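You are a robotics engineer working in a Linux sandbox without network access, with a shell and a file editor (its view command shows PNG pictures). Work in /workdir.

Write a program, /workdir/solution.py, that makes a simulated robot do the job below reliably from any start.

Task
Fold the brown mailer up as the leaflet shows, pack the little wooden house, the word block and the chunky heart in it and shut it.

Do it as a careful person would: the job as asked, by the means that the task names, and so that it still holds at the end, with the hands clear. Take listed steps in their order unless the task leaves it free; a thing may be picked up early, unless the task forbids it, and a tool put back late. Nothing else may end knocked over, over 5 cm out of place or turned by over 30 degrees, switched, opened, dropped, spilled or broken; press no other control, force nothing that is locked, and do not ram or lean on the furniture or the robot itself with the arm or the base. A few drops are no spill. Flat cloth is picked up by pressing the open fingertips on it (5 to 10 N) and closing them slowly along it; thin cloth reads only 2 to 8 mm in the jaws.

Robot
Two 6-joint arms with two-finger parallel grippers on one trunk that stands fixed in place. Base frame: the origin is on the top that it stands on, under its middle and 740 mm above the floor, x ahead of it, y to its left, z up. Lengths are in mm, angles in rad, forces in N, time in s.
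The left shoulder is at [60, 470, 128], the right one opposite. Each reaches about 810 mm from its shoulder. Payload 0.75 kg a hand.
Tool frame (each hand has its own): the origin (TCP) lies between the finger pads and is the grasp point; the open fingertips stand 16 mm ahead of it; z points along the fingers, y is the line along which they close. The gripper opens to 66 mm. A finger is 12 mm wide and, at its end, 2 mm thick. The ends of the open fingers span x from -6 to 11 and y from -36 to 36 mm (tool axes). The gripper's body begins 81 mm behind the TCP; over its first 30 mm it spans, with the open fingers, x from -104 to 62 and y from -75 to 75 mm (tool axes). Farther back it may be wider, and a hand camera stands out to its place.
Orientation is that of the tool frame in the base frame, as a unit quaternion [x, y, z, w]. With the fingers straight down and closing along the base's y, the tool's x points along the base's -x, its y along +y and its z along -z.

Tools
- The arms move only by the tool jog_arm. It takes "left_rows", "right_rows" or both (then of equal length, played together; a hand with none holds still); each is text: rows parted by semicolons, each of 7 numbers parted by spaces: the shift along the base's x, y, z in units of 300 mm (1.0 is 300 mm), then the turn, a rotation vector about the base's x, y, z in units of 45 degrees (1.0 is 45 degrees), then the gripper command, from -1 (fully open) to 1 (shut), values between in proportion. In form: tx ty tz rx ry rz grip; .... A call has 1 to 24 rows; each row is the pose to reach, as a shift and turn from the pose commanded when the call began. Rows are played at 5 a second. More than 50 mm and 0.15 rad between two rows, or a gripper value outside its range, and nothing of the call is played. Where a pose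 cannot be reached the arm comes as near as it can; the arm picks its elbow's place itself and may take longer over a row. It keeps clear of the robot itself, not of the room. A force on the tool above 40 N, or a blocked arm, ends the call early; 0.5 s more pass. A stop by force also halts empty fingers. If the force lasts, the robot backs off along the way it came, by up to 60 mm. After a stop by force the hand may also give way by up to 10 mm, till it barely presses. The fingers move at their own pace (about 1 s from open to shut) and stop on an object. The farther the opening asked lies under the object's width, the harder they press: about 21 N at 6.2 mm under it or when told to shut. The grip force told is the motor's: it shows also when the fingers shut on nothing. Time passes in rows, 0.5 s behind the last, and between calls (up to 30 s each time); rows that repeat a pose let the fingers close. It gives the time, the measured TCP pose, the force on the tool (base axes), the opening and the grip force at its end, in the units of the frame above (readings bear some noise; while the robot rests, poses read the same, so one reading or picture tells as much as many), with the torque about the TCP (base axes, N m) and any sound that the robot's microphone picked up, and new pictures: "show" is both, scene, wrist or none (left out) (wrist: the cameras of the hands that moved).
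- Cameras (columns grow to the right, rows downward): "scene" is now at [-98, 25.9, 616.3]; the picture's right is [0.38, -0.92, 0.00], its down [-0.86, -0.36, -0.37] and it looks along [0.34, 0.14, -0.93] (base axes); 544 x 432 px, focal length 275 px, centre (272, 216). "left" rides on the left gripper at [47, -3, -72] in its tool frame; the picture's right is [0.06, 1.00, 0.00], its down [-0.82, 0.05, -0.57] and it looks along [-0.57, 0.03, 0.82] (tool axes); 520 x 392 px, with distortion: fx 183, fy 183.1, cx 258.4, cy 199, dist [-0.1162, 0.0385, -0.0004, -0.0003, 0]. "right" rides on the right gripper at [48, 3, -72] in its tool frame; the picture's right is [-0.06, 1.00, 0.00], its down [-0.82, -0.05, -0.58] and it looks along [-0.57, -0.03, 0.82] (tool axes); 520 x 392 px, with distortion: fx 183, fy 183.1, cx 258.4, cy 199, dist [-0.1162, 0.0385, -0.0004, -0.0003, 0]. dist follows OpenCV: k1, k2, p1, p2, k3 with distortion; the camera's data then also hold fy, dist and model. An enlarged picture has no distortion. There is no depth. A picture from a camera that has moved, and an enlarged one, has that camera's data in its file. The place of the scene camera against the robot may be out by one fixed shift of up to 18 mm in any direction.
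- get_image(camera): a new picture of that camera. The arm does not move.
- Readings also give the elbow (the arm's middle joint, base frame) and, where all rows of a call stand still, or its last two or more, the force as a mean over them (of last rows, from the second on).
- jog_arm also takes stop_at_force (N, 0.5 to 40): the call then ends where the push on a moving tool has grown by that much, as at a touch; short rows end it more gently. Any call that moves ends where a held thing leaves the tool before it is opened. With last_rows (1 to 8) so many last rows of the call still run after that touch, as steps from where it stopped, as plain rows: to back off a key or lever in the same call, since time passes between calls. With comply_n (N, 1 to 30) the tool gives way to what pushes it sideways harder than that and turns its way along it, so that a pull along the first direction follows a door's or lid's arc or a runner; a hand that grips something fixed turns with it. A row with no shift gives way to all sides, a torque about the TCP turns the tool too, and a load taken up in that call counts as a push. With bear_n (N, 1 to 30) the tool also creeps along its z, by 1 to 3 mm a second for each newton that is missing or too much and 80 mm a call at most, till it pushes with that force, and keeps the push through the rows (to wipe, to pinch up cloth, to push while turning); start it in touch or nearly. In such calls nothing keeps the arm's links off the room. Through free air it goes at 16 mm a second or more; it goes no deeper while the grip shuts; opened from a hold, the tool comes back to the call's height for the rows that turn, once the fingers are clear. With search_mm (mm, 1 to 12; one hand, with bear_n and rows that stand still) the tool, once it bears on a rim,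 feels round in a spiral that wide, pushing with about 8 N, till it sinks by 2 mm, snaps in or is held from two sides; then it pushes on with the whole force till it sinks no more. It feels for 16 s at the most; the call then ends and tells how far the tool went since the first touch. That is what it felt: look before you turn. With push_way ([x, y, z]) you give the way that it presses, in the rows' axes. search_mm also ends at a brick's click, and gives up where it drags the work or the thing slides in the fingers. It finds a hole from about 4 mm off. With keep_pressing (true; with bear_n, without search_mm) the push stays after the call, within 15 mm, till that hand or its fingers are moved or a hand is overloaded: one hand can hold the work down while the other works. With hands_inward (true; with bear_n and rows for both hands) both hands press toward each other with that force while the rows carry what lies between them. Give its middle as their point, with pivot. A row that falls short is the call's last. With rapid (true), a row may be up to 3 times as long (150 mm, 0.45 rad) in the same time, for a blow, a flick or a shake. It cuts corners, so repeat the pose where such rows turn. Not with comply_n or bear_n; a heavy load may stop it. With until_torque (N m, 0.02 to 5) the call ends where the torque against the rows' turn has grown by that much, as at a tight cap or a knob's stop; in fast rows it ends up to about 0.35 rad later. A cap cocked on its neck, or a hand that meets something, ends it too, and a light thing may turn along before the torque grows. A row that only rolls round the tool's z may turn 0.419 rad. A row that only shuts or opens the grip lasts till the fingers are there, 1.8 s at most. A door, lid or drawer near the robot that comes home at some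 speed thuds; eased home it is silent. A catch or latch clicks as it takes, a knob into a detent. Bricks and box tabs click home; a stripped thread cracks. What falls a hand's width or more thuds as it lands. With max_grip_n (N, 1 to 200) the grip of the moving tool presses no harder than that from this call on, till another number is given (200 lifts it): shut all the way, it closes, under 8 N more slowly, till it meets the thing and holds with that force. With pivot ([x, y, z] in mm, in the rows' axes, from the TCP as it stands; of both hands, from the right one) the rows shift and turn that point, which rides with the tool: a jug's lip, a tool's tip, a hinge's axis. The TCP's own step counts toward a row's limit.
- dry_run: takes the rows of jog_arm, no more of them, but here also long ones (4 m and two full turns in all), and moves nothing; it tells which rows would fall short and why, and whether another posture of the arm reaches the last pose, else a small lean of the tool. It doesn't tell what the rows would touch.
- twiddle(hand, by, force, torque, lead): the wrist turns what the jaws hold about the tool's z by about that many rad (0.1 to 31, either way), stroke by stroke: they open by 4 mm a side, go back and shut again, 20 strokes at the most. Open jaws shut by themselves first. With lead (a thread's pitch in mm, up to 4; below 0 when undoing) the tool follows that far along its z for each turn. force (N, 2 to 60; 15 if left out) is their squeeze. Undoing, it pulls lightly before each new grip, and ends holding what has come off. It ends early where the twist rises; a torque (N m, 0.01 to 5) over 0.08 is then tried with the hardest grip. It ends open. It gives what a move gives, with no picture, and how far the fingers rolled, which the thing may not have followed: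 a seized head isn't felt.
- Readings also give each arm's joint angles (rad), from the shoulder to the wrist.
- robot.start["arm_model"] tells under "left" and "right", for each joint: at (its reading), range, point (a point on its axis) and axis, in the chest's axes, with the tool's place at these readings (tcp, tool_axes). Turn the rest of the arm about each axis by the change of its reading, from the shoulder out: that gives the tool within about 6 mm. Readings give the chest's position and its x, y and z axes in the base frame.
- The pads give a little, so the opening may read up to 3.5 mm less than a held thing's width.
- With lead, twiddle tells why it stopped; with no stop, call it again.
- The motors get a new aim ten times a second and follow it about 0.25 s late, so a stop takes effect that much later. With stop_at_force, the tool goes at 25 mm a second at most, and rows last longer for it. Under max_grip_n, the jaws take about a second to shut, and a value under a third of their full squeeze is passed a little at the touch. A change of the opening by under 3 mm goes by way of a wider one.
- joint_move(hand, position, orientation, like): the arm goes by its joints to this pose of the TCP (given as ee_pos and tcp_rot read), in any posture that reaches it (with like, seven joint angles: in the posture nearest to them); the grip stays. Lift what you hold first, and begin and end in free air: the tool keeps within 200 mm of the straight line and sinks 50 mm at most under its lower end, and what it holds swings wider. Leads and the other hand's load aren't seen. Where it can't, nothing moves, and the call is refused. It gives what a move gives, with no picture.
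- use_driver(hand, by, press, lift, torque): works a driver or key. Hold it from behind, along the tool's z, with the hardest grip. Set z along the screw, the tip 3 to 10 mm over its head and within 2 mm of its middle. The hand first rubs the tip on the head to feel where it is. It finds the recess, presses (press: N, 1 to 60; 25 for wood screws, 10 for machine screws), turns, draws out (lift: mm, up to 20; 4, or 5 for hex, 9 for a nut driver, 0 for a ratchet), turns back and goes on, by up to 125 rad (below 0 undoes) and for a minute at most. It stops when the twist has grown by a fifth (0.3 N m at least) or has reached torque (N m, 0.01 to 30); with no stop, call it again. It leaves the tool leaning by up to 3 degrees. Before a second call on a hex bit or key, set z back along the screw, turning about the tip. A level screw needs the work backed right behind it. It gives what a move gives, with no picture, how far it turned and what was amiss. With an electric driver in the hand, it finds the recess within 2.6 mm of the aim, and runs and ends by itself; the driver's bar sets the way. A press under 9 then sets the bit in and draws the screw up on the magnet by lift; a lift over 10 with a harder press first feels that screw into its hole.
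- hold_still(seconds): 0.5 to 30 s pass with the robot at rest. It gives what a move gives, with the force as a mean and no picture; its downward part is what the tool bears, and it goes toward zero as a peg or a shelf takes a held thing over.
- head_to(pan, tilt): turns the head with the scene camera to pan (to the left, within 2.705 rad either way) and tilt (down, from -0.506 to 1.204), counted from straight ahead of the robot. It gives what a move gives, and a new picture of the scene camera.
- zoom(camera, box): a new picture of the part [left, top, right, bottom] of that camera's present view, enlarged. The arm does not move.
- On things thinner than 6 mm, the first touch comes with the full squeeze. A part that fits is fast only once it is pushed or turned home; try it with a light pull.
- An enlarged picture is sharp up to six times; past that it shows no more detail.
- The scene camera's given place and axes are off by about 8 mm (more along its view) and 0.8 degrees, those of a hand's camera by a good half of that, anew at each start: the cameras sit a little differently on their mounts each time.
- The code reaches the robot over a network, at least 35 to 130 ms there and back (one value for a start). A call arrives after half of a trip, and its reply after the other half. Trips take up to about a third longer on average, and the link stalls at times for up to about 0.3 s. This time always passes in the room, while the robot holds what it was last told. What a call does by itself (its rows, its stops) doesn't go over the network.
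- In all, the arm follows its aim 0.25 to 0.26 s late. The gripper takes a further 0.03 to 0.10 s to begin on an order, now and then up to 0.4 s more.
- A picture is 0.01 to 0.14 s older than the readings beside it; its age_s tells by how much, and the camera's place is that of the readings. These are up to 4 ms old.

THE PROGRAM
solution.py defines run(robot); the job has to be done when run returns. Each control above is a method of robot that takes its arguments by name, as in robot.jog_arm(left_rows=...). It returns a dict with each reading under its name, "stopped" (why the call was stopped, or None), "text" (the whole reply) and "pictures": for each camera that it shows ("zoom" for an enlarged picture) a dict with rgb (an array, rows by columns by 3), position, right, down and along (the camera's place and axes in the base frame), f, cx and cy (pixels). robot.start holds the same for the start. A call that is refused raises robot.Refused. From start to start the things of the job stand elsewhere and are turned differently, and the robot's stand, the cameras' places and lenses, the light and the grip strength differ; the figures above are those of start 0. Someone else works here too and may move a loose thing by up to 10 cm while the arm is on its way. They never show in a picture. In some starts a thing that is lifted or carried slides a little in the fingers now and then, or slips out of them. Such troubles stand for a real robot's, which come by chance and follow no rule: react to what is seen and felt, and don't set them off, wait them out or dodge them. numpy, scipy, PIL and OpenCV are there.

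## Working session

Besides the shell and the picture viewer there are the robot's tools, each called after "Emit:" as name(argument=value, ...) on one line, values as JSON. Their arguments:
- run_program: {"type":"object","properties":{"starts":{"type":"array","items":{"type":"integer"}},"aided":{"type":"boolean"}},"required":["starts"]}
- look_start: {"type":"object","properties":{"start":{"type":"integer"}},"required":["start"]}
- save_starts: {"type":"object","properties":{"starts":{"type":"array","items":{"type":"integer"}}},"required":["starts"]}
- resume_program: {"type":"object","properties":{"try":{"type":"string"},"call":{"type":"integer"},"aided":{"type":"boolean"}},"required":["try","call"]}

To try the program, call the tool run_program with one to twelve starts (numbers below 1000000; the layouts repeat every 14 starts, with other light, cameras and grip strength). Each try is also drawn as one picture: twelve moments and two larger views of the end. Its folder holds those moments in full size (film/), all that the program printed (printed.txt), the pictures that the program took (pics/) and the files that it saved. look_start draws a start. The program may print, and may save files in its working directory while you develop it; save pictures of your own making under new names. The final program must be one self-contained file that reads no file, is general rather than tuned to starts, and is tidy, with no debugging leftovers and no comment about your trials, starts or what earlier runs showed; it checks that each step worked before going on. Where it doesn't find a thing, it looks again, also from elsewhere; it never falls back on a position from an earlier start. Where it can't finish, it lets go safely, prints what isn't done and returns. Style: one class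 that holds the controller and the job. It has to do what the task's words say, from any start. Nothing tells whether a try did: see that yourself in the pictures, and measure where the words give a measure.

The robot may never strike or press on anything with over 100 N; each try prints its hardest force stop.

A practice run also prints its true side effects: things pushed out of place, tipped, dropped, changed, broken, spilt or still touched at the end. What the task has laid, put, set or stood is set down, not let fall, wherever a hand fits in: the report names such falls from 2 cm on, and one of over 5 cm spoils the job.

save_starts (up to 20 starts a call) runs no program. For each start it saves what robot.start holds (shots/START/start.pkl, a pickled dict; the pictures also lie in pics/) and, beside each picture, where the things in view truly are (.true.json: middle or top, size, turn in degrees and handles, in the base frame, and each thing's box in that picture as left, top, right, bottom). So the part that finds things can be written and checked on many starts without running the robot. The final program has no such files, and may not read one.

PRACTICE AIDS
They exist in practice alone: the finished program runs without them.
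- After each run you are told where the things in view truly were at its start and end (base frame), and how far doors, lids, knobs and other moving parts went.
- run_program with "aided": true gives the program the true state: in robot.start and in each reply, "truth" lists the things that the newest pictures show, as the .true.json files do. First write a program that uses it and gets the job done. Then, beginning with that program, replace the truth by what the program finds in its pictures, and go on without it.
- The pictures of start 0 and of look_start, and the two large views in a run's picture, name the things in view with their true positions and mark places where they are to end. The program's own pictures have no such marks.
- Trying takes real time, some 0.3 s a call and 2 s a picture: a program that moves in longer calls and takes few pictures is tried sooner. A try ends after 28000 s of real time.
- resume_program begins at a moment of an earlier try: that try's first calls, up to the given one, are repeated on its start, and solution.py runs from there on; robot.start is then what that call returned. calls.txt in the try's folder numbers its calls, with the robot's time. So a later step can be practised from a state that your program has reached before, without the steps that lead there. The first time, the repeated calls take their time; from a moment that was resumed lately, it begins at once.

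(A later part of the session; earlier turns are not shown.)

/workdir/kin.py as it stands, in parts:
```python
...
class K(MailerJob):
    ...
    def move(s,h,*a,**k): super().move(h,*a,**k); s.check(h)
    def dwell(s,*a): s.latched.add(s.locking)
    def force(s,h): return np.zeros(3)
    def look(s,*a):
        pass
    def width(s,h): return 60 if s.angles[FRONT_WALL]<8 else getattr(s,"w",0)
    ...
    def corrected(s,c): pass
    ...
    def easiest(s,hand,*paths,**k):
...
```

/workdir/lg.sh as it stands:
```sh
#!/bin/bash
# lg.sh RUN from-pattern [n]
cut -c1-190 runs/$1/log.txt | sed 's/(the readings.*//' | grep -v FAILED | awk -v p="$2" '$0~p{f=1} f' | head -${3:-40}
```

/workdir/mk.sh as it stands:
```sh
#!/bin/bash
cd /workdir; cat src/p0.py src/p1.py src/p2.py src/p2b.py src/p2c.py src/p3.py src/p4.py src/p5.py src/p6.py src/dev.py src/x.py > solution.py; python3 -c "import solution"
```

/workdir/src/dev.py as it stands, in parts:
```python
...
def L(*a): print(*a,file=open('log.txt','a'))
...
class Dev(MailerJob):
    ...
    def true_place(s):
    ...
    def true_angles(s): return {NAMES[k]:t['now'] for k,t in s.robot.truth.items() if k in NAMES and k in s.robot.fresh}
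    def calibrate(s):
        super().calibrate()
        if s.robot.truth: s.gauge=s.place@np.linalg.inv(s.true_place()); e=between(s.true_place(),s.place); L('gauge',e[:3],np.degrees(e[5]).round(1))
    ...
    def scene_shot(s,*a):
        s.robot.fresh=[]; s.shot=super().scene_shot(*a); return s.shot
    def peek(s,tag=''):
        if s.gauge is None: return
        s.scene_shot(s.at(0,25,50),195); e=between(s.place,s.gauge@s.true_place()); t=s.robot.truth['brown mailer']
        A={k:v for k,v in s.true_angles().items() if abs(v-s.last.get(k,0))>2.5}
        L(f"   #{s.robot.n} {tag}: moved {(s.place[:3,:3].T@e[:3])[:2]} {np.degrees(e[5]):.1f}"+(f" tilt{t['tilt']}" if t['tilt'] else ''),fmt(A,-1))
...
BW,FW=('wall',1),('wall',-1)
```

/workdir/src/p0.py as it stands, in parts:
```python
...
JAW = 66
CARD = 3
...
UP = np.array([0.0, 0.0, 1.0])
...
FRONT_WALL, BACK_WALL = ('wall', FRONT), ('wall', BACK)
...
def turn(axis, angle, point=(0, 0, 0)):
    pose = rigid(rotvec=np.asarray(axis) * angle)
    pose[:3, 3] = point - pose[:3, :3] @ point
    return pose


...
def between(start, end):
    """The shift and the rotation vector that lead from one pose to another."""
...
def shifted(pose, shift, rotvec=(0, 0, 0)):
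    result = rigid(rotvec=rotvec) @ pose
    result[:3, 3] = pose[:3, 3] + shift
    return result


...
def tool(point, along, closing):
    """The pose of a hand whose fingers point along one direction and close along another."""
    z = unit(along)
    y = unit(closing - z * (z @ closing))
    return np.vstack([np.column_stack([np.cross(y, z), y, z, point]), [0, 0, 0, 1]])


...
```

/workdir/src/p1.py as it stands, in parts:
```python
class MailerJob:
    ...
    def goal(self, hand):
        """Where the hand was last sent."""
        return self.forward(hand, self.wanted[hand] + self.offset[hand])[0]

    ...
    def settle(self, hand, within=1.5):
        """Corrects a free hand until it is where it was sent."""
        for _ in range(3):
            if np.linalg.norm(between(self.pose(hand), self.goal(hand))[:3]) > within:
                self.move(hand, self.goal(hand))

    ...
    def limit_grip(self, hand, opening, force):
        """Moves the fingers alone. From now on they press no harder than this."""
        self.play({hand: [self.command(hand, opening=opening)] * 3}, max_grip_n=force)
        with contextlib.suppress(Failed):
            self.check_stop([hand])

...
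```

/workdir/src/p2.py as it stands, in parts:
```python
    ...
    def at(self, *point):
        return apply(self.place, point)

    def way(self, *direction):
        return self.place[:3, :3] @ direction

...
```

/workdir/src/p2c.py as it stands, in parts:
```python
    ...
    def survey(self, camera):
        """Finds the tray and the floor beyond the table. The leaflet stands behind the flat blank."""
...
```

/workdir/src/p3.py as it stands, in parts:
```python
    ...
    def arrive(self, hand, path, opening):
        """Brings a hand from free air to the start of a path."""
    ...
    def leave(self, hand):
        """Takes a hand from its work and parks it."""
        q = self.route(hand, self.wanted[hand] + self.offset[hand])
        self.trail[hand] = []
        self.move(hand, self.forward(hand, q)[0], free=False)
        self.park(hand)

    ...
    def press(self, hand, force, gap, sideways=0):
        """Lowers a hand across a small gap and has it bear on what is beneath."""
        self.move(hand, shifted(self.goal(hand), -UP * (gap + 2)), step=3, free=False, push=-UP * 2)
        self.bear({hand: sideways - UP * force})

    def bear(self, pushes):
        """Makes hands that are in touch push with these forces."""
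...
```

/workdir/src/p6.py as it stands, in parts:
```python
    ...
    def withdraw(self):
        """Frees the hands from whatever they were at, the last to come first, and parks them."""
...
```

Emit:
run_program(starts=[52,66], aided=true)

```text
start 52: the program ran to its end; ended at 178 s after 121 calls; force stops 0; side effects: none; picture: runs/064_start52/film.png
truly, at the start (base frame, mm): brown mailer middle [109.0, 121.0, 2.0], turned -86.0 degrees; little wooden house middle [258.0, -273.0, 13.0], turned 176.0 degrees; brown mailer inside top [113.0, 122.0, 3.0], turned -86.0 degrees; word block middle [178.0, -276.0, 13.0], turned 87.0 degrees; chunky heart middle [338.0, -269.0, 13.0], turned 100.0 degrees; brown mailer right lid wing middle [276.0, 32.0, 2.0], turned to 0.0 degrees (shut 90.0, open 0.0); brown mailer right back ear middle [196.0, 16.0, 2.0], turned to 0.0 degrees (shut 90.0, open 0.0); brown mailer lid middle [269.0, 132.0, 2.0], turned to -0.0 degrees (shut 90.0, open 0.0); brown mailer tuck flap middle [345.0, 137.0, 2.0], turned to -0.0 degrees (shut 90.0, open 0.0); mailer leaflet middle [497.0, 102.0, 133.0], turned -86.0 degrees; brown mailer back wall middle [190.0, 127.0, 2.0], turned to -0.0 degrees (shut 90.0, open 0.0); brown mailer right outer wall middle [117.0, 2.0, 2.0], turned to -0.0 degrees (shut 90.0, open 0.0); brown mailer right wall top middle [119.0, -30.0, 2.0], turned to 0.0 degrees (shut 90.0, open 0.0); brown mailer right inner wall middle [121.0, -61.0, 2.0], turned to 0.0 degrees (shut 90.0, open 0.0); brown mailer left lid wing middle [263.0, 232.0, 2.0], turned to 0.0 degrees (shut 90.0, open 0.0); brown mailer left back ear middle [182.0, 237.0, 2.0], turned to 0.0 degrees (shut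 90.0, open 0.0)
truly, at the end (base frame, mm): brown mailer middle [124.0, 127.0, 2.0], turned -89.0 degrees; little wooden house middle [258.0, -273.0, 13.0], turned 176.0 degrees; brown mailer inside top [128.0, 127.0, 3.0], turned -89.0 degrees; word block middle [178.0, -276.0, 13.0], turned 87.0 degrees; chunky heart middle [338.0, -269.0, 13.0], turned 100.0 degrees; order tray middle [258.0, -273.0, 8.0], turned 92.0 degrees; brown mailer left lid wing middle [283.0, 230.0, 2.0], turned to 0.2 degrees (shut 90.0, open 0.0); brown mailer left back ear middle [201.0, 238.0, 2.0], turned to 0.4 degrees (shut 90.0, open 0.0); brown mailer left inner wall middle [121.0, 309.0, 2.0], turned to -0.1 degrees (shut 90.0, open 0.0); brown mailer left wall top middle [121.0, 278.0, 2.0], turned to -0.1 degrees (shut 90.0, open 0.0); brown mailer left outer wall middle [122.0, 246.0, 2.0], turned to 0.1 degrees (shut 90.0, open 0.0); brown mailer lid middle [284.0, 129.0, 2.0], turned to -0.0 degrees (shut 90.0, open 0.0); brown mailer back wall middle [205.0, 128.0, 2.0], turned to -0.0 degrees (shut 90.0, open 0.0); brown mailer tuck flap middle [360.0, 131.0, 2.0], turned to 0.0 degrees (shut 90.0, open 0.0); brown mailer left front ear middle [42.0, 236.0, 2.0], turned to 0.0 degrees (shut 90.0, open 0.0); mailer leaflet middle [497.0, 102.0, 133.0], turned -86.0 degrees
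truly, parts that move: brown mailer right lid wing turns from 90 (shut) to 0 (open) degrees: 0 at the start, 0 to 0 on the way, 0 at the end; brown mailer right back ear turns from 90 (shut) to 0 (open) degrees: 0 at the start, 0 to 0 on the way, 0 at the end; brown mailer lid turns from 90 (shut) to 0 (open) degrees: -0 at the start, -0 to -0 on the way, -0 at the end; brown mailer tuck flap turns from 90 (shut) to 0 (open) degrees: -0 at the start, -0 to -0 on the way, 0 at the end; brown mailer back wall turns from 90 (shut) to 0 (open) degrees: -0 at the start, -0.1 to -0 on the way, -0 at the end; brown mailer right outer wall turns from 90 (shut) to 0 (open) degrees: -0 at the start, -0 to 0.2 on the way, 0.2 at the end; brown mailer right wall top turns from 90 (shut) to 0 (open) degrees: 0 at the start, 0 to 0 on the way, -0 at the end; brown mailer right inner wall turns from 90 (shut) to 0 (open) degrees: 0 at the start, 0 to 0 on the way, 0 at the end

start 66: the program ran to its end; ended at 183 s after 138 calls; force stops 0; side effects: none; picture: runs/064_start66/film.png
truly, at the start (base frame, mm): brown mailer middle [109.0, 121.0, 2.0], turned -86.0 degrees; little wooden house middle [258.0, -273.0, 13.0], turned 176.0 degrees; brown mailer inside top [113.0, 122.0, 3.0], turned -86.0 degrees; word block middle [178.0, -276.0, 13.0], turned 87.0 degrees; chunky heart middle [338.0, -269.0, 13.0], turned 100.0 degrees; brown mailer right lid wing middle [276.0, 32.0, 2.0], turned to 0.0 degrees (shut 90.0, open 0.0); brown mailer right back ear middle [196.0, 16.0, 2.0], turned to 0.0 degrees (shut 90.0, open 0.0); brown mailer lid middle [269.0, 132.0, 2.0], turned to -0.0 degrees (shut 90.0, open 0.0); brown mailer tuck flap middle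 [345.0, 137.0, 2.0], turned to -0.0 degrees (shut 90.0, open 0.0); mailer leaflet middle [497.0, 102.0, 133.0], turned -86.0 degrees; brown mailer back wall middle [190.0, 127.0, 2.0], turned to -0.0 degrees (shut 90.0, open 0.0); brown mailer right outer wall middle [117.0, 2.0, 2.0], turned to -0.0 degrees (shut 90.0, open 0.0); brown mailer right wall top middle [119.0, -30.0, 2.0], turned to 0.0 degrees (shut 90.0, open 0.0); brown mailer right inner wall middle [121.0, -61.0, 2.0], turned to 0.0 degrees (shut 90.0, open 0.0); brown mailer left lid wing middle [263.0, 232.0, 2.0], turned to 0.0 degrees (shut 90.0, open 0.0); brown mailer left back ear middle [182.0, 237.0, 2.0], turned to 0.0 degrees (shut 90.0, open 0.0)
truly, at the end (base frame, mm): brown mailer middle [133.0, 126.0, 2.0], turned -90.0 degrees; little wooden house middle [258.0, -273.0, 13.0], turned 176.0 degrees; brown mailer inside top [137.0, 126.0, 3.0], turned -90.0 degrees; word block middle [178.0, -276.0, 13.0], turned 87.0 degrees; chunky heart middle [338.0, -269.0, 13.0], turned 100.0 degrees; order tray middle [258.0, -273.0, 8.0], turned 92.0 degrees; brown mailer left lid wing middle [293.0, 227.0, 2.0], turned to 0.2 degrees (shut 90.0, open 0.0); brown mailer left back ear middle [212.0, 237.0, 2.0], turned to 0.0 degrees (shut 90.0, open 0.0); brown mailer left inner wall middle [132.0, 309.0, 2.0], turned to -0.0 degrees (shut 90.0, open 0.0); brown mailer left wall top middle [132.0, 278.0, 2.0], turned to -0.0 degrees (shut 90.0, open 0.0); brown mailer left outer wall middle [132.0, 246.0, 2.0], turned to 0.1 degrees (shut 90.0, open 0.0); brown mailer lid middle [293.0, 127.0, 2.0], turned to 0.0 degrees (shut 90.0, open 0.0); brown mailer back wall middle [214.0, 127.0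, 2.0], turned to -0.0 degrees (shut 90.0, open 0.0); brown mailer left front ear middle [53.0, 236.0, 2.0], turned to 0.1 degrees (shut 90.0, open 0.0); brown mailer tuck flap middle [369.0, 127.0, 2.0], turned to 0.0 degrees (shut 90.0, open 0.0); mailer leaflet middle [497.0, 102.0, 133.0], turned -86.0 degrees
truly, parts that move: brown mailer right lid wing turns from 90 (shut) to 0 (open) degrees: 0 at the start, 0 to 0 on the way, 0 at the end; brown mailer right back ear turns from 90 (shut) to 0 (open) degrees: 0 at the start, 0 to 0.2 on the way, 0.2 at the end; brown mailer lid turns from 90 (shut) to 0 (open) degrees: -0 at the start, -0 to -0 on the way, 0 at the end; brown mailer tuck flap turns from 90 (shut) to 0 (open) degrees: -0 at the start, -0 to -0 on the way, 0 at the end; brown mailer back wall turns from 90 (shut) to 0 (open) degrees: -0 at the start, -0 to 0.1 on the way, -0 at the end; brown mailer right outer wall turns from 90 (shut) to 0 (open) degrees: -0 at the start, -0 to 0.1 on the way, 0 at the end; brown mailer right wall top turns from 90 (shut) to 0 (open) degrees: 0 at the start, -0.1 to 0 on the way, -0 at the end; brown mailer right inner wall turns from 90 (shut) to 0 (open) degrees: 0 at the start, 0 to 0 on the way, 0 at the end
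```

```bash
cd /workdir && ./lg.sh 064_start52 "variant" 50; ./lg.sh 064_start66 "variant" 50
```

```text
variant 13 26 -4
   tight left 1.4/30
  press tilt -3.2 w 65.6 g 0.0 in [-48.4   2.9] out [-113.9   -0.7] F [ 5.3  1.2 18.5] blank [0. 0.] FW 0.0 ear -0.0
   shut tilt -2.9 w 54.5 g 12.4 in [-57.3   2.1] out [-111.7   -0.6] F [ 7.3 -3.8 18.4] blank [-0.3 -1.6] FW 0.1 ear 0.0
      0 tilt 0.6 w 51.6 g 10.6 in [-56.8   2.4] out [-108.4    2.9] F [ 7.3 -3.4  6.7] blank [-1.1  1.3] FW 3.6 ear 0.0
  #75 SEEN 0.91 1s [115. 122.] -87 FW=-0 | ERR [-0. -0.] 0 
variant 20 26 -2
   tight left 1.0/30
  press tilt -2.4 w 66.1 g 0.0 in [-47.3   2. ] out [-113.4   -0.8] F [ 8.6 -1.  20.2] blank [-0.   0.4] FW 1.3 ear 0.0
   shut tilt -2.4 w 62.1 g 18.4 in [-48.1   2.3] out [-110.2   -0.3] F [ 4.8  0.3 23.5] blank [-0.3 -0. ] FW 1.4 ear 0.0
      0 tilt -0.1 w 50.1 g 10.6 in [-55.9   2.5] out [-106.     2.4] F [ 6.2 -2.1 11.4] blank [-0.7  4. ] FW 3.0 ear 0.0
  #95 SEEN 0.93 1s [122. 123.] -87 FW=0 | ERR [-1. -0.] 0 
variant 9 26 -2
  press tilt -1.8 w 65.4 g 0.1 in [-47.4   2.4] out [-112.7    0.3] F [ 9.2 -1.7 20.9] blank [-0.2  0.7] FW 0.9 ear 0.0
   shut tilt -1.9 w 62.3 g 7.8 in [-47.4   2.1] out [-109.7    0.1] F [ 7.  -0.9 21.4] blank [-0.4  0.7] FW 1.0 ear 0.0
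      0 tilt -0.1 w 62.3 g 7.3 in [-47.4   2.3] out [-109.7    2.2] F [ 9.6 -1.2 13.4] blank [-0.4  0.7] FW 3.0 ear 0.0
      2 tilt 1.7 w 61.5 g 5.5 in [-47.7   2.2] out [-109.2    4.1] F [ 8.  -1.   9.7] blank [-0.8  0.5] FW 5.1 ear 0.0
      4 tilt 3.8 w 61.1 g 8.5 in [-47.8   2.3] out [-108.7    6.3] F [ 7.8 -2.   8. ] blank [-1.4  0.7] FW 7.0 ear 0.0
      6 tilt 5.5 w 44.5 g 0.3 in [-52.9   2.5] out [-97.2   6.8] F [5.9 1.1 5.7] blank [-3.5 -2.4] FW 0.2 ear 0.0
  #121 SEEN 0.94 1s [125. 126.] -89 FW=0 | ERR [-0. -0.] -0 
end #121 t=178 real=118
variant 6 18 -3
   tight left 1.3/30
  press tilt -2.8 w 65.7 g 0.0 in [-48.    2.3] out [-113.6   -0.9] F [ 3.6  1.5 17.7] blank [0. 0.] FW 0.0 ear -0.0
   shut tilt -2.6 w 59.9 g 6.2 in [-51.2   2. ] out [-111.    -0.7] F [ 5.  -2.5 20.8] blank [-0.3 -1.2] FW 0.2 ear 0.0
      0 tilt 0.3 w 59.6 g 4.6 in [-51.2   2.2] out [-110.8    2.5] F [ 8.1 -3.8  7.3] blank [-0.3 -0.8] FW 3.4 ear 0.0
      2 tilt 2.0 w 59.4 g 4.4 in [-51.2   2. ] out [-110.6    4.1] F [ 4.8 -3.3  7.4] blank [-0.3 -0.8] FW 5.4 ear 0.0
      4 tilt 3.9 w 59.3 g 3.7 in [-51.    2.2] out [-110.1    6.2] F [ 6.6 -4.   6.9] blank [-0.8 -0.5] FW 7.2 ear 0.0
      6 tilt 5.9 w 59.0 g 3.4 in [-50.9   2.1] out [-109.5    8.2] F [ 1.6 -3.3  7.7] blank [-0.8 -0.5] FW 9.4 ear 0.0
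      9 tilt 8.6 w 59.0 g 3.1 in [-50.9   2. ] out [-109.3   10.8] F [ 4.3 -2.8  7.3] blank [-0.8 -0.5] FW 12.0 ear 0.0
     12 tilt 11.5 w 47.4 g 0.1 in [-52.9   2.6] out [-99.3  12. ] F [5.2 0.5 2.7] blank [-1.9 -2.1] FW 0.1 ear 0.0
  #81 SEEN 0.94 1s [116. 122.] -87 FW=-0 | ERR [-0. -0.] 0 
variant 11 22 -3
   tight left 1.1/30
  press tilt -2.5 w 65.7 g 0.1 in [-49.    2.1] out [-114.6   -0.8] F [ 4.5 -0.4 19.4] blank [-0.   0.4] FW 0.2 ear 0.0
   shut tilt -2.8 w 60.1 g 9.4 in [-51.3   2.2] out [-111.3   -0.7] F [ 4.7  0.2 19.6] blank [-0.5 -1.4] FW 0.2 ear 0.0
      0 tilt 0.3 w 54.3 g 8.8 in [-55.2   2.2] out [-109.5    2.5] F [ 4.5 -3.2  6.5] blank [-0.8 -0.2] FW 3.5 ear 0.0
      2 tilt 1.8 w 54.2 g 9.2 in [-55.3   2.2] out [-109.5    3.9] F [ 1.1 -1.9  6.2] blank [-1.  0.] FW 5.0 ear 0.0
      4 tilt 4.2 w 54.2 g 9.2 in [-55.4   2.4] out [-109.4    6.3] F [ 3.9 -2.7  7.3] blank [-1.  0.] FW 7.2 ear 0.0
      6 tilt 5.7 w 54.4 g 8.7 in [-54.9   2.3] out [-109.     7.6] F [ 5.4 -1.9  4.9] blank [-1.   0.2] FW 8.7 ear 0.0
      9 tilt 8.7 w 54.3 g 8.5 in [-54.6   2.5] out [-108.2   10.7] F [ 5.4 -2.7  5.8] blank [-1.4  0.8] FW 11.8 ear 0.0
     12 tilt 11.6 w 53.1 g 9.4 in [-53.9   3. ] out [-105.9   13.7] F [ 2.1 -2.1  2.6] blank [-1.9  1.7] FW 14.4 ear 0.0
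  #111 SEEN 0.92 1s [121. 124.] -88 FW=0 | ERR [-0.  0.] -0 
variant 15 26 -3
  press tilt -2.5 w 65.0 g 0.1 in [-49.2   2.2] out [-114.1   -0.7] F [ 8.2  2.  24.9] blank [0.2 0.3] FW 0.1 ear 0.0
   shut tilt -2.6 w 60.0 g 15.7 in [-51.4   2.1] out [-111.3   -0.7] F [ 5.1 -0.1 24.9] blank [-0.4 -1.3] FW 0.2 ear 0.0
      0 tilt 0.3 w 56.8 g 12.2 in [-53.9   2.1] out [-110.7    2.4] F [ 6.6 -2.5 11. ] blank [-0.4 -0.7] FW 3.3 ear 0.0
      2 tilt 2.3 w 54.3 g 15.5 in [-55.2   2.2] out [-109.5    4.4] F [ 8.8 -2.5 10.1] blank [-1.   0.3] FW 5.0 ear 0.0
      4 tilt 3.8 w 54.3 g 15.1 in [-54.6   2.2] out [-108.8    5.7] F [ 5.7 -2.1  8.8] blank [-1.4  0.5] FW 6.4 ear 0.0
      6 tilt 5.8 w 54.1 g 14.7 in [-54.6   2.3] out [-108.4    7.8] F [ 6.3 -2.5  9.8] blank [-1.4  0.3] FW 8.6 ear 0.0
      9 tilt 8.4 w 54.0 g 14.2 in [-54.5   2.3] out [-108.    10.2] F [ 6.1 -4.3  9.9] blank [-1.4  0.3] FW 11.2 ear 0.0
     12 tilt 11.1 w 32.3 g 0.4 in [-60.9   2.7] out [-92.6   8.9] F [0.1 0.1 0.9] blank [-2.8  1.4] FW 0.0 ear 0.0
  #138 SEEN 0.92 1s [135. 126.] -89 FW=-0 | ERR [-1. -0.] 0 
end #138 t=183 real=131
```

```bash
cd /workdir && cat > src/x.py <<'E'

def trial(j,squeeze,force,bias,mode):
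    hand='left'; along=-35; gap=3.5
    heel = j.at(along, JAW - gap - 109.7, CARD)
    grasp = tool(heel - j.way(0, JAW / 2, 0), -UP, j.way(0, 1, 0))
    poses = [turn(j.way(-1, 0, 0), math.radians(a), heel) @ grasp for a in (-2,20,45)]
    path = j.easiest(hand, [shifted(poses[0], UP * 8), *poses])
    j.arrive(hand, path, JAW); j.settle(hand,1); j.press(hand, force, 8)
    I=np.linalg.inv(j.place)
    def note(tag):
        P=I@j.pose(hand); w=j.width(hand); d=P[:3,1]*np.sign(P[1,1])
        j.scene_shot(j.at(0,25,50),195); e=between(j.place,j.gauge@j.true_place())
        L(f"  {tag:>5} tilt {np.degrees(math.asin(-d[2])):.1f} w {w} g {j.reply[hand+'_grip_force']} in {(P[:3,3]+d*w/2)} F {I[:3,:3]@j.force(hand)} blank {(I[:3,:3]@e[:3])[:2]} FW {j.true_angles().get(FW)}")
    try:
        j.limit_grip(hand,0,squeeze); j.dwell(1); note('shut')
        for i in range(9):
            if j.width(hand)<50: break
            pose=j.goal(hand); d=pose[:3,1]*np.sign(pose[:3,1]@j.way(0,1,0))
            heel=pose[:3,3]+d*(j.width(hand)/2-bias)
            j.move(hand, turn(j.way(-1,0,0),math.radians(5),heel)@pose, step=4, free=False, push=-UP * (force+mode)); note(i)
            j.bear({hand:-UP*force})
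        else: j.dwell(5); note('end')
        j.bear({hand: np.zeros(3)})
    finally: j.limit_grip(hand, JAW, 200)
    j.move(hand, shifted(j.goal(hand), UP * 30), free=False); j.leave(hand)
def experiment(j):
    j.verbose=0
    j.calibrate(); j.survey(j.corrected(('scene', j.view, j.view)))
    k=int(re.search(r'start(\d+)',os.getcwd())[1])//14
    V=((6,20,2,0),(6,18,6,4),(7,22,2,8))
    for i in range(3):
        v=V[(k+i)%3]
        before=(j.place,dict(j.angles)); L('variant',v)
        try: trial(j,*v)
        except Failed as e: L('failed',e); j.withdraw()
        j.look({FRONT_WALL:36},before); j.peek('after')
        if j.angles[FRONT_WALL]>8: break
E
./mk.sh
```

```text
(no output)
```

Emit:
run_program(starts=[52,66,80], aided=true)

```text
start 52: the program ran to its end; ended at 181 s after 123 calls; force stops 0; side effects: none; picture: runs/065_start52/film.png
truly, at the start (base frame, mm): brown mailer middle [109.0, 121.0, 2.0], turned -86.0 degrees; little wooden house middle [258.0, -273.0, 13.0], turned 176.0 degrees; brown mailer inside top [113.0, 122.0, 3.0], turned -86.0 degrees; word block middle [178.0, -276.0, 13.0], turned 87.0 degrees; chunky heart middle [338.0, -269.0, 13.0], turned 100.0 degrees; brown mailer right lid wing middle [276.0, 32.0, 2.0], turned to 0.0 degrees (shut 90.0, open 0.0); brown mailer right back ear middle [196.0, 16.0, 2.0], turned to 0.0 degrees (shut 90.0, open 0.0); brown mailer lid middle [269.0, 132.0, 2.0], turned to -0.0 degrees (shut 90.0, open 0.0); brown mailer tuck flap middle [345.0, 137.0, 2.0], turned to -0.0 degrees (shut 90.0, open 0.0); mailer leaflet middle [497.0, 102.0, 133.0], turned -86.0 degrees; brown mailer back wall middle [190.0, 127.0, 2.0], turned to -0.0 degrees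 (shut 90.0, open 0.0); brown mailer right outer wall middle [117.0, 2.0, 2.0], turned to -0.0 degrees (shut 90.0, open 0.0); brown mailer right wall top middle [119.0, -30.0, 2.0], turned to 0.0 degrees (shut 90.0, open 0.0); brown mailer right inner wall middle [121.0, -61.0, 2.0], turned to 0.0 degrees (shut 90.0, open 0.0); brown mailer left lid wing middle [263.0, 232.0, 2.0], turned to 0.0 degrees (shut 90.0, open 0.0); brown mailer left back ear middle [182.0, 237.0, 2.0], turned to 0.0 degrees (shut 90.0, open 0.0)
truly, at the end (base frame, mm): brown mailer middle [127.0, 128.0, 2.0], turned -88.0 degrees; little wooden house middle [258.0, -273.0, 13.0], turned 176.0 degrees; brown mailer inside top [131.0, 128.0, 3.0], turned -88.0 degrees; word block middle [178.0, -276.0, 13.0], turned 87.0 degrees; chunky heart middle [338.0, -269.0, 13.0], turned 100.0 degrees; order tray middle [258.0, -273.0, 8.0], turned 92.0 degrees; brown mailer left lid wing middle [285.0, 233.0, 2.0], turned to 0.0 degrees (shut 90.0, open 0.0); brown mailer left back ear middle [204.0, 240.0, 2.0], turned to 0.1 degrees (shut 90.0, open 0.0); brown mailer left inner wall middle [122.0, 310.0, 2.0], turned to -0.0 degrees (shut 90.0, open 0.0); brown mailer left wall top middle [123.0, 279.0, 2.0], turned to -0.0 degrees (shut 90.0, open 0.0); brown mailer left outer wall middle [124.0, 247.0, 2.0], turned to 0.1 degrees (shut 90.0, open 0.0); brown mailer lid middle [288.0, 132.0, 2.0], turned to 0.0 degrees (shut 90.0, open 0.0); brown mailer back wall middle [209.0, 130.0, 2.0], turned to -0.0 degrees (shut 90.0, open 0.0); brown mailer tuck flap middle [363.0, 135.0, 2.0], turned to 0.0 degrees (shut 90.0, open 0.0); brown mailer left front ear middle [45.0, 236.0, 2.0], turned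 to 0.1 degrees (shut 90.0, open 0.0); mailer leaflet middle [497.0, 102.0, 133.0], turned -86.0 degrees
truly, parts that move: brown mailer right lid wing turns from 90 (shut) to 0 (open) degrees: 0 at the start, 0 to 0 on the way, 0 at the end; brown mailer right back ear turns from 90 (shut) to 0 (open) degrees: 0 at the start, 0 to 0.3 on the way, 0.3 at the end; brown mailer lid turns from 90 (shut) to 0 (open) degrees: -0 at the start, -0 to -0 on the way, 0 at the end; brown mailer tuck flap turns from 90 (shut) to 0 (open) degrees: -0 at the start, -0 to -0 on the way, 0 at the end; brown mailer back wall turns from 90 (shut) to 0 (open) degrees: -0 at the start, -0 to -0 on the way, -0 at the end; brown mailer right outer wall turns from 90 (shut) to 0 (open) degrees: -0 at the start, -0 to 0.2 on the way, 0.1 at the end; brown mailer right wall top turns from 90 (shut) to 0 (open) degrees: 0 at the start, 0 to 0 on the way, -0 at the end; brown mailer right inner wall turns from 90 (shut) to 0 (open) degrees: 0 at the start, 0 to 0 on the way, 0 at the end

start 66: the program ran to its end; ended at 194 s after 139 calls; force stops 0; side effects: none; picture: runs/065_start66/film.png
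truly, at the start (base frame, mm): brown mailer middle [109.0, 121.0, 2.0], turned -86.0 degrees; little wooden house middle [258.0, -273.0, 13.0], turned 176.0 degrees; brown mailer inside top [113.0, 122.0, 3.0], turned -86.0 degrees; word block middle [178.0, -276.0, 13.0], turned 87.0 degrees; chunky heart middle [338.0, -269.0, 13.0], turned 100.0 degrees; brown mailer right lid wing middle [276.0, 32.0, 2.0], turned to 0.0 degrees (shut 90.0, open 0.0); brown mailer right back ear middle [196.0, 16.0, 2.0], turned to 0.0 degrees (shut 90.0, open 0.0); brown mailer lid middle [269.0, 132.0, 2.0], turned to -0.0 degrees (shut 90.0, open 0.0); brown mailer tuck flap middle [345.0, 137.0, 2.0], turned to -0.0 degrees (shut 90.0, open 0.0); mailer leaflet middle [497.0, 102.0, 133.0], turned -86.0 degrees; brown mailer back wall middle [190.0, 127.0, 2.0], turned to -0.0 degrees (shut 90.0, open 0.0); brown mailer right outer wall middle [117.0, 2.0, 2.0], turned to -0.0 degrees (shut 90.0, open 0.0); brown mailer right wall top middle [119.0, -30.0, 2.0], turned to 0.0 degrees (shut 90.0, open 0.0); brown mailer right inner wall middle [121.0, -61.0, 2.0], turned to 0.0 degrees (shut 90.0, open 0.0); brown mailer left lid wing middle [263.0, 232.0, 2.0], turned to 0.0 degrees (shut 90.0, open 0.0); brown mailer left back ear middle [182.0, 237.0, 2.0], turned to 0.0 degrees (shut 90.0, open 0.0)
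truly, at the end (base frame, mm): brown mailer middle [134.0, 123.0, 2.0], turned -89.0 degrees; little wooden house middle [258.0, -273.0, 13.0], turned 176.0 degrees; brown mailer inside top [138.0, 123.0, 3.0], turned -89.0 degrees; word block middle [178.0, -276.0, 13.0], turned 87.0 degrees; chunky heart middle [338.0, -269.0, 13.0], turned 100.0 degrees; order tray middle [258.0, -273.0, 8.0], turned 92.0 degrees; brown mailer left lid wing middle [294.0, 225.0, 2.0], turned to 0.0 degrees (shut 90.0, open 0.0); brown mailer left back ear middle [212.0, 234.0, 2.0], turned to 0.2 degrees (shut 90.0, open 0.0); brown mailer left inner wall middle [132.0, 305.0, 2.0], turned to -0.0 degrees (shut 90.0, open 0.0); brown mailer left wall top middle [132.0, 274.0, 2.0], turned to -0.0 degrees (shut 90.0, open 0.0); brown mailer left outer wall middle [133.0, 242.0, 2.0], turned to 0.1 degrees (shut 90.0, open 0.0); brown mailer lid middle [295.0, 125.0, 2.0], turned to 0.0 degrees (shut 90.0, open 0.0); brown mailer back wall middle [215.0, 124.0, 2.0], turned to -0.0 degrees (shut 90.0, open 0.0); brown mailer left front ear middle [53.0, 232.0, 2.0], turned to 0.0 degrees (shut 90.0, open 0.0); brown mailer tuck flap middle [370.0, 126.0, 2.0], turned to 0.0 degrees (shut 90.0, open 0.0); mailer leaflet middle [497.0, 102.0, 133.0], turned -86.0 degrees
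truly, parts that move: brown mailer right lid wing turns from 90 (shut) to 0 (open) degrees: 0 at the start, 0 to 0 on the way, 0 at the end; brown mailer right back ear turns from 90 (shut) to 0 (open) degrees: 0 at the start, 0 to 0.4 on the way, 0.4 at the end; brown mailer lid turns from 90 (shut) to 0 (open) degrees: -0 at the start, -0 to -0 on the way, 0 at the end; brown mailer tuck flap turns from 90 (shut) to 0 (open) degrees: -0 at the start, -0 to -0 on the way, 0 at the end; brown mailer back wall turns from 90 (shut) to 0 (open) degrees: -0 at the start, -0 to -0 on the way, -0 at the end; brown mailer right outer wall turns from 90 (shut) to 0 (open) degrees: -0 at the start, -0 to 0.7 on the way, 0.5 at the end; brown mailer right wall top turns from 90 (shut) to 0 (open) degrees: 0 at the start, -0.1 to 0 on the way, -0.1 at the end; brown mailer right inner wall turns from 90 (shut) to 0 (open) degrees: 0 at the start, 0 to 0 on the way, 0 at the end

start 80: the program ran to its end; ended at 193 s after 138 calls; force stops 0; side effects: none; picture: runs/065_start80/film.png
truly, at the start (base frame, mm): brown mailer middle [109.0, 121.0, 2.0], turned -86.0 degrees; little wooden house middle [258.0, -273.0, 13.0], turned 176.0 degrees; brown mailer inside top [113.0, 122.0, 3.0], turned -86.0 degrees; word block middle [178.0, -276.0, 13.0], turned 87.0 degrees; chunky heart middle [338.0, -269.0, 13.0], turned 100.0 degrees; brown mailer right lid wing middle [276.0, 32.0, 2.0], turned to 0.0 degrees (shut 90.0, open 0.0); brown mailer right back ear middle [196.0, 16.0, 2.0], turned to 0.0 degrees (shut 90.0, open 0.0); brown mailer lid middle [269.0, 132.0, 2.0], turned to -0.0 degrees (shut 90.0, open 0.0); brown mailer tuck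 flap middle [345.0, 137.0, 2.0], turned to -0.0 degrees (shut 90.0, open 0.0); mailer leaflet middle [497.0, 102.0, 133.0], turned -86.0 degrees; brown mailer back wall middle [190.0, 127.0, 2.0], turned to -0.0 degrees (shut 90.0, open 0.0); brown mailer right outer wall middle [117.0, 2.0, 2.0], turned to -0.0 degrees (shut 90.0, open 0.0); brown mailer right wall top middle [119.0, -30.0, 2.0], turned to 0.0 degrees (shut 90.0, open 0.0); order tray middle [258.0, -273.0, 8.0], turned 92.0 degrees; brown mailer right inner wall middle [121.0, -61.0, 2.0], turned to 0.0 degrees (shut 90.0, open 0.0); brown mailer left lid wing middle [263.0, 232.0, 2.0], turned to 0.0 degrees (shut 90.0, open 0.0)
truly, at the end (base frame, mm): brown mailer middle [130.0, 128.0, 2.0], turned -91.0 degrees; little wooden house middle [258.0, -273.0, 13.0], turned 176.0 degrees; brown mailer inside top [134.0, 128.0, 3.0], turned -91.0 degrees; word block middle [178.0, -276.0, 13.0], turned 87.0 degrees; chunky heart middle [338.0, -269.0, 13.0], turned 100.0 degrees; order tray middle [258.0, -273.0, 8.0], turned 92.0 degrees; brown mailer left back ear middle [212.0, 237.0, 2.0], turned to 0.0 degrees (shut 90.0, open 0.0); brown mailer left lid wing middle [293.0, 225.0, 2.0], turned to 0.1 degrees (shut 90.0, open 0.0); brown mailer left inner wall middle [134.0, 311.0, 2.0], turned to 0.0 degrees (shut 90.0, open 0.0); brown mailer left wall top middle [133.0, 280.0, 2.0], turned to -0.0 degrees (shut 90.0, open 0.0); brown mailer left outer wall middle [132.0, 248.0, 2.0], turned to 0.1 degrees (shut 90.0, open 0.0); brown mailer lid middle [290.0, 125.0, 2.0], turned to -0.0 degrees (shut 90.0, open 0.0); brown mailer back wall middle [211.0, 127.0, 2.0], turned to -0.0 degrees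 (shut 90.0, open 0.0); brown mailer left front ear middle [53.0, 241.0, 2.0], turned to 0.0 degrees (shut 90.0, open 0.0); brown mailer tuck flap middle [366.0, 123.0, 2.0], turned to -0.0 degrees (shut 90.0, open 0.0); mailer leaflet middle [497.0, 102.0, 133.0], turned -86.0 degrees
truly, parts that move: brown mailer right lid wing turns from 90 (shut) to 0 (open) degrees: 0 at the start, 0 to 0 on the way, 0 at the end; brown mailer right back ear turns from 90 (shut) to 0 (open) degrees: 0 at the start, 0 to 0.3 on the way, 0.3 at the end; brown mailer lid turns from 90 (shut) to 0 (open) degrees: -0 at the start, -0 to -0 on the way, -0 at the end; brown mailer tuck flap turns from 90 (shut) to 0 (open) degrees: -0 at the start, -0 to -0 on the way, -0 at the end; brown mailer back wall turns from 90 (shut) to 0 (open) degrees: -0 at the start, -0 to 0.1 on the way, -0 at the end; brown mailer right outer wall turns from 90 (shut) to 0 (open) degrees: -0 at the start, -0 to 0.2 on the way, 0.1 at the end; brown mailer right wall top turns from 90 (shut) to 0 (open) degrees: 0 at the start, -0.1 to 0 on the way, -0 at the end; brown mailer right inner wall turns from 90 (shut) to 0 (open) degrees: 0 at the start, 0 to 0 on the way, 0 at the end
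```

```bash
cd /workdir && for k in 52 66 80; do ./lg.sh 065_start$k "variant" 36; done
```

```text
variant (6, 20, 2, 0)
   tight left 1.2/39
   shut tilt -2.4 w 63.9 g 5.1 in [-37.1 -46.2   2.1] F [ 6.2 -0.4 16.2] blank [-0.2  0. ] FW 0.0
      0 tilt 2.6 w 63.5 g 4.0 in [-38.  -46.4   2.2] F [ 8.  -2.9  8.4] blank [-0.8  0.3] FW 5.5
      1 tilt 6.8 w 44.1 g 0.8 in [-41.2 -50.9   2.4] F [5.2 2.7 5.4] blank [-3.2 -3.4] FW 0.1
  #76 SEEN 0.92 1s [117. 125.] -87 FW=0 | ERR [-0. -0.] 0 
   #77 after: moved [-0.   0.1] -0.1 
variant (6, 18, 6, 4)
   shut tilt -1.8 w 62.2 g 6.5 in [-37.2 -47.7   2.1] F [ 6.3  0.1 19.9] blank [-0.2  0.4] FW 0.4
      0 tilt 2.8 w 61.7 g 5.1 in [-37.8 -47.8   2.2] F [ 7.9 -1.4 10.1] blank [-0.6  0. ] FW 5.6
      1 tilt 7.1 w 49.9 g 1.7 in [-38.7 -49.    2.3] F [ 5.3  5.7 16.4] blank [-1.3 -1. ] FW 0.2
  #101 SEEN 0.94 1s [122. 127.] -88 FW=0 e+f=7 | ERR [-0. -0.] 0 
   #102 after: moved [-0.4  0.4] -0.1 
variant (7, 22, 2, 8)
   shut tilt -1.8 w 61.8 g 6.3 in [-35.9 -47.8   2.2] F [ 4.9  1.2 26. ] blank [-0.3  0.3] FW 0.3
      0 tilt 2.6 w 61.9 g 5.4 in [-36.1 -47.7   2.3] F [ 8.8 -2.3 15.1] blank [-0.3  0.3] FW 5.4
      1 tilt 7.4 w 61.4 g 4.8 in [-36.1 -47.9   2.2] F [ 6.  -4.9 23.7] blank [-0.3  0.3] FW 10.2
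  #122 SEEN 0.95 1s [129. 127.] -88 FW=0 | ERR [-0. -0.] 0 
   #123 after: moved [-0.2  0.5] -0.2 
end #123 t=180 real=147
variant (6, 18, 6, 4)
   tight left 1.3/39
   shut tilt -2.0 w 62.3 g 6.5 in [-35.4 -47.6   1.9] F [ 1.7  1.7 16.4] blank [0. 0.] FW 0.1
      0 tilt 2.6 w 62.0 g 5.6 in [-35.4 -47.9   2.2] F [ 7.4 -1.6  8.9] blank [-0.2  0. ] FW 5.3
      1 tilt 7.1 w 61.8 g 4.5 in [-35.7 -47.9   2.1] F [ 5.4 -3.5 11.8] blank [-0.2  0.2] FW 10.3
      2 tilt 11.2 w 48.2 g 0.1 in [-36.3 -48.5   2.2] F [ 2.2  3.3 14.7] blank [-0.9 -1.1] FW 0.2
  #79 SEEN 0.93 1s [119. 121.] -87 FW=0 | ERR [-1. -0.] 0 
   #80 after: moved [-0.1  0.5] -0.1 
variant (7, 22, 2, 8)
   shut tilt -2.1 w 61.8 g 4.8 in [-37.1 -48.3   2. ] F [ 6.5  1.6 24.8] blank [-0.3 -0.2] FW 0.2
      0 tilt 2.5 w 61.7 g 7.7 in [-37.1 -48.1   2.1] F [ 8.1 -0.1 14. ] blank [-0.3 -0.2] FW 5.3
      1 tilt 7.1 w 61.5 g 5.7 in [-37.2 -48.2   2.1] F [11.2 -3.1 19.7] blank [-0.3 -0.2] FW 10.5
      2 tilt 11.3 w 61.3 g 4.0 in [-37.2 -48.4   2.3] F [ 6.2 -3.7 25.1] blank [-0.3 -0. ] FW 15.0
      3 tilt 14.9 w 48.0 g 0.1 in [-37.9 -48.6   2.4] F [ 4.6  0.2 18.6] blank [-1.1 -0.6] FW 0.2
  #111 SEEN 0.94 1s [128. 121.] -88 FW=0 | ERR [-1. -0.] 0 
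   #112 after: moved [-0.   0.8] -0.0 
variant (6, 20, 2, 0)
   shut tilt -2.3 w 61.7 g 3.8 in [-36.4 -48.1   2. ] F [ 2.4  1.6 19.4] blank [-0.2 -0. ] FW 0.4
      0 tilt 2.4 w 61.3 g 3.5 in [-36.5 -48.2   2.2] F [ 6.2 -0.6  8.7] blank [-0.2 -0. ] FW 5.6
      1 tilt 7.2 w 61.2 g 6.3 in [-36.7 -48.1   2.2] F [ 5.  -3.3 17.5] blank [-0.2  0.2] FW 10.8
      2 tilt 11.7 w 61.1 g 5.6 in [-36.7 -48.1   2.3] F [ 2.  -3.8 16.1] blank [-0.4  0.2] FW 15.6
      3 tilt 15.6 w 42.6 g 0.0 in [-38.1 -50.8   2.4] F [ 1.5  1.1 10. ] blank [-1.5 -2.8] FW 1.2
  #138 SEEN 0.92 1s [136. 121.] -89 FW=0 tuck=3 | ERR [-1.  0.] -0 
   #139 after: moved [0.1 0.5] 0.0 
end #139 t=193 real=162
variant (7, 22, 2, 8)
   tight left 1.2/39
   shut tilt -1.9 w 63.5 g 8.6 in [-37.1 -46.5   2.3] F [ 4.9 -0.3 19.5] blank [-0.2  0. ] FW 0.3
      0 tilt 2.9 w 62.2 g 4.8 in [-38.9 -47.2   2.2] F [ 9.9 -2.9 11.9] blank [-1.4  0.3] FW 5.6
      1 tilt 6.9 w 48.4 g 1.2 in [-42.5 -48.    2.4] F [ 7.3  2.  11.7] blank [-4.3 -0.7] FW 0.3
  #79 SEEN 0.92 1s [118. 126.] -88 FW=0 | ERR [-0. -0.] 0 
   #80 after: moved [-0.1  0.2] -0.3 
variant (6, 20, 2, 0)
   shut tilt -2.1 w 62.5 g 6.1 in [-35.4 -47.5   2.1] F [ 2.2  0.6 22.3] blank [-0.   0.2] FW 0.4
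      0 tilt 2.5 w 62.1 g 5.1 in [-36.2 -48.    2.3] F [ 8.3 -0.8  8.9] blank [-0.2  0.3] FW 5.6
      1 tilt 7.3 w 61.8 g 4.5 in [-36.4 -47.8   2.4] F [ 5.6 -2.5 15.4] blank [-0.2  0.3] FW 10.8
      2 tilt 11.6 w 61.9 g 4.1 in [-36.3 -47.5   2.3] F [ 3.2 -3.5 15.9] blank [-0.4  0.3] FW 15.5
      3 tilt 15.6 w 49.2 g 0.4 in [-36.8 -48.5   2.6] F [ 2.2  4.6 17.3] blank [-1.  -1.3] FW 1.3
  #106 SEEN 0.92 1s [128. 126.] -90 FW=5 | ERR [-0. -0.] 0 
   #107 after: moved [-0.1  0.2] -0.1 
variant (6, 18, 6, 4)
   shut tilt -2.5 w 61.5 g 6.2 in [-37.5 -48.6   2. ] F [ 5.7  1.  17.7] blank [-0.4  0.2] FW 1.5
      0 tilt 2.1 w 61.3 g 5.9 in [-37.6 -48.7   2.2] F [8.6 0.3 8.8] blank [-0.4 -0.2] FW 6.7
      1 tilt 6.6 w 60.9 g 5.0 in [-38.  -48.8   2.3] F [ 3.8 -2.3 19.3] blank [-0.4 -0.2] FW 11.6
      2 tilt 10.9 w 60.9 g 3.9 in [-38.7 -48.5   2.4] F [ 1.4 -3.  14.4] blank [-1.   0.4] FW 15.8
      3 tilt 14.7 w 58.6 g 0.0 in [-39.  -48.3   2.7] F [-0.  -3.8 13.9] blank [-1.2  0.2] FW 2.0
  #137 SEEN 0.95 1s [132. 128.] -91 FW=5 e+f=10 | ERR [-1.  0.] 0 
   #138 after: moved [0.3 0.7] -0.1 
end #138 t=192 real=157
```

```bash
cd /workdir && sed -i 's/V=((6,20,2,0),(6,18,6,4),(7,22,2,8))/V=((11,22,3,6),(15,22,3,6),(200,22,3,6))/' src/x.py && ./mk.sh
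```

```text
(no output)
```

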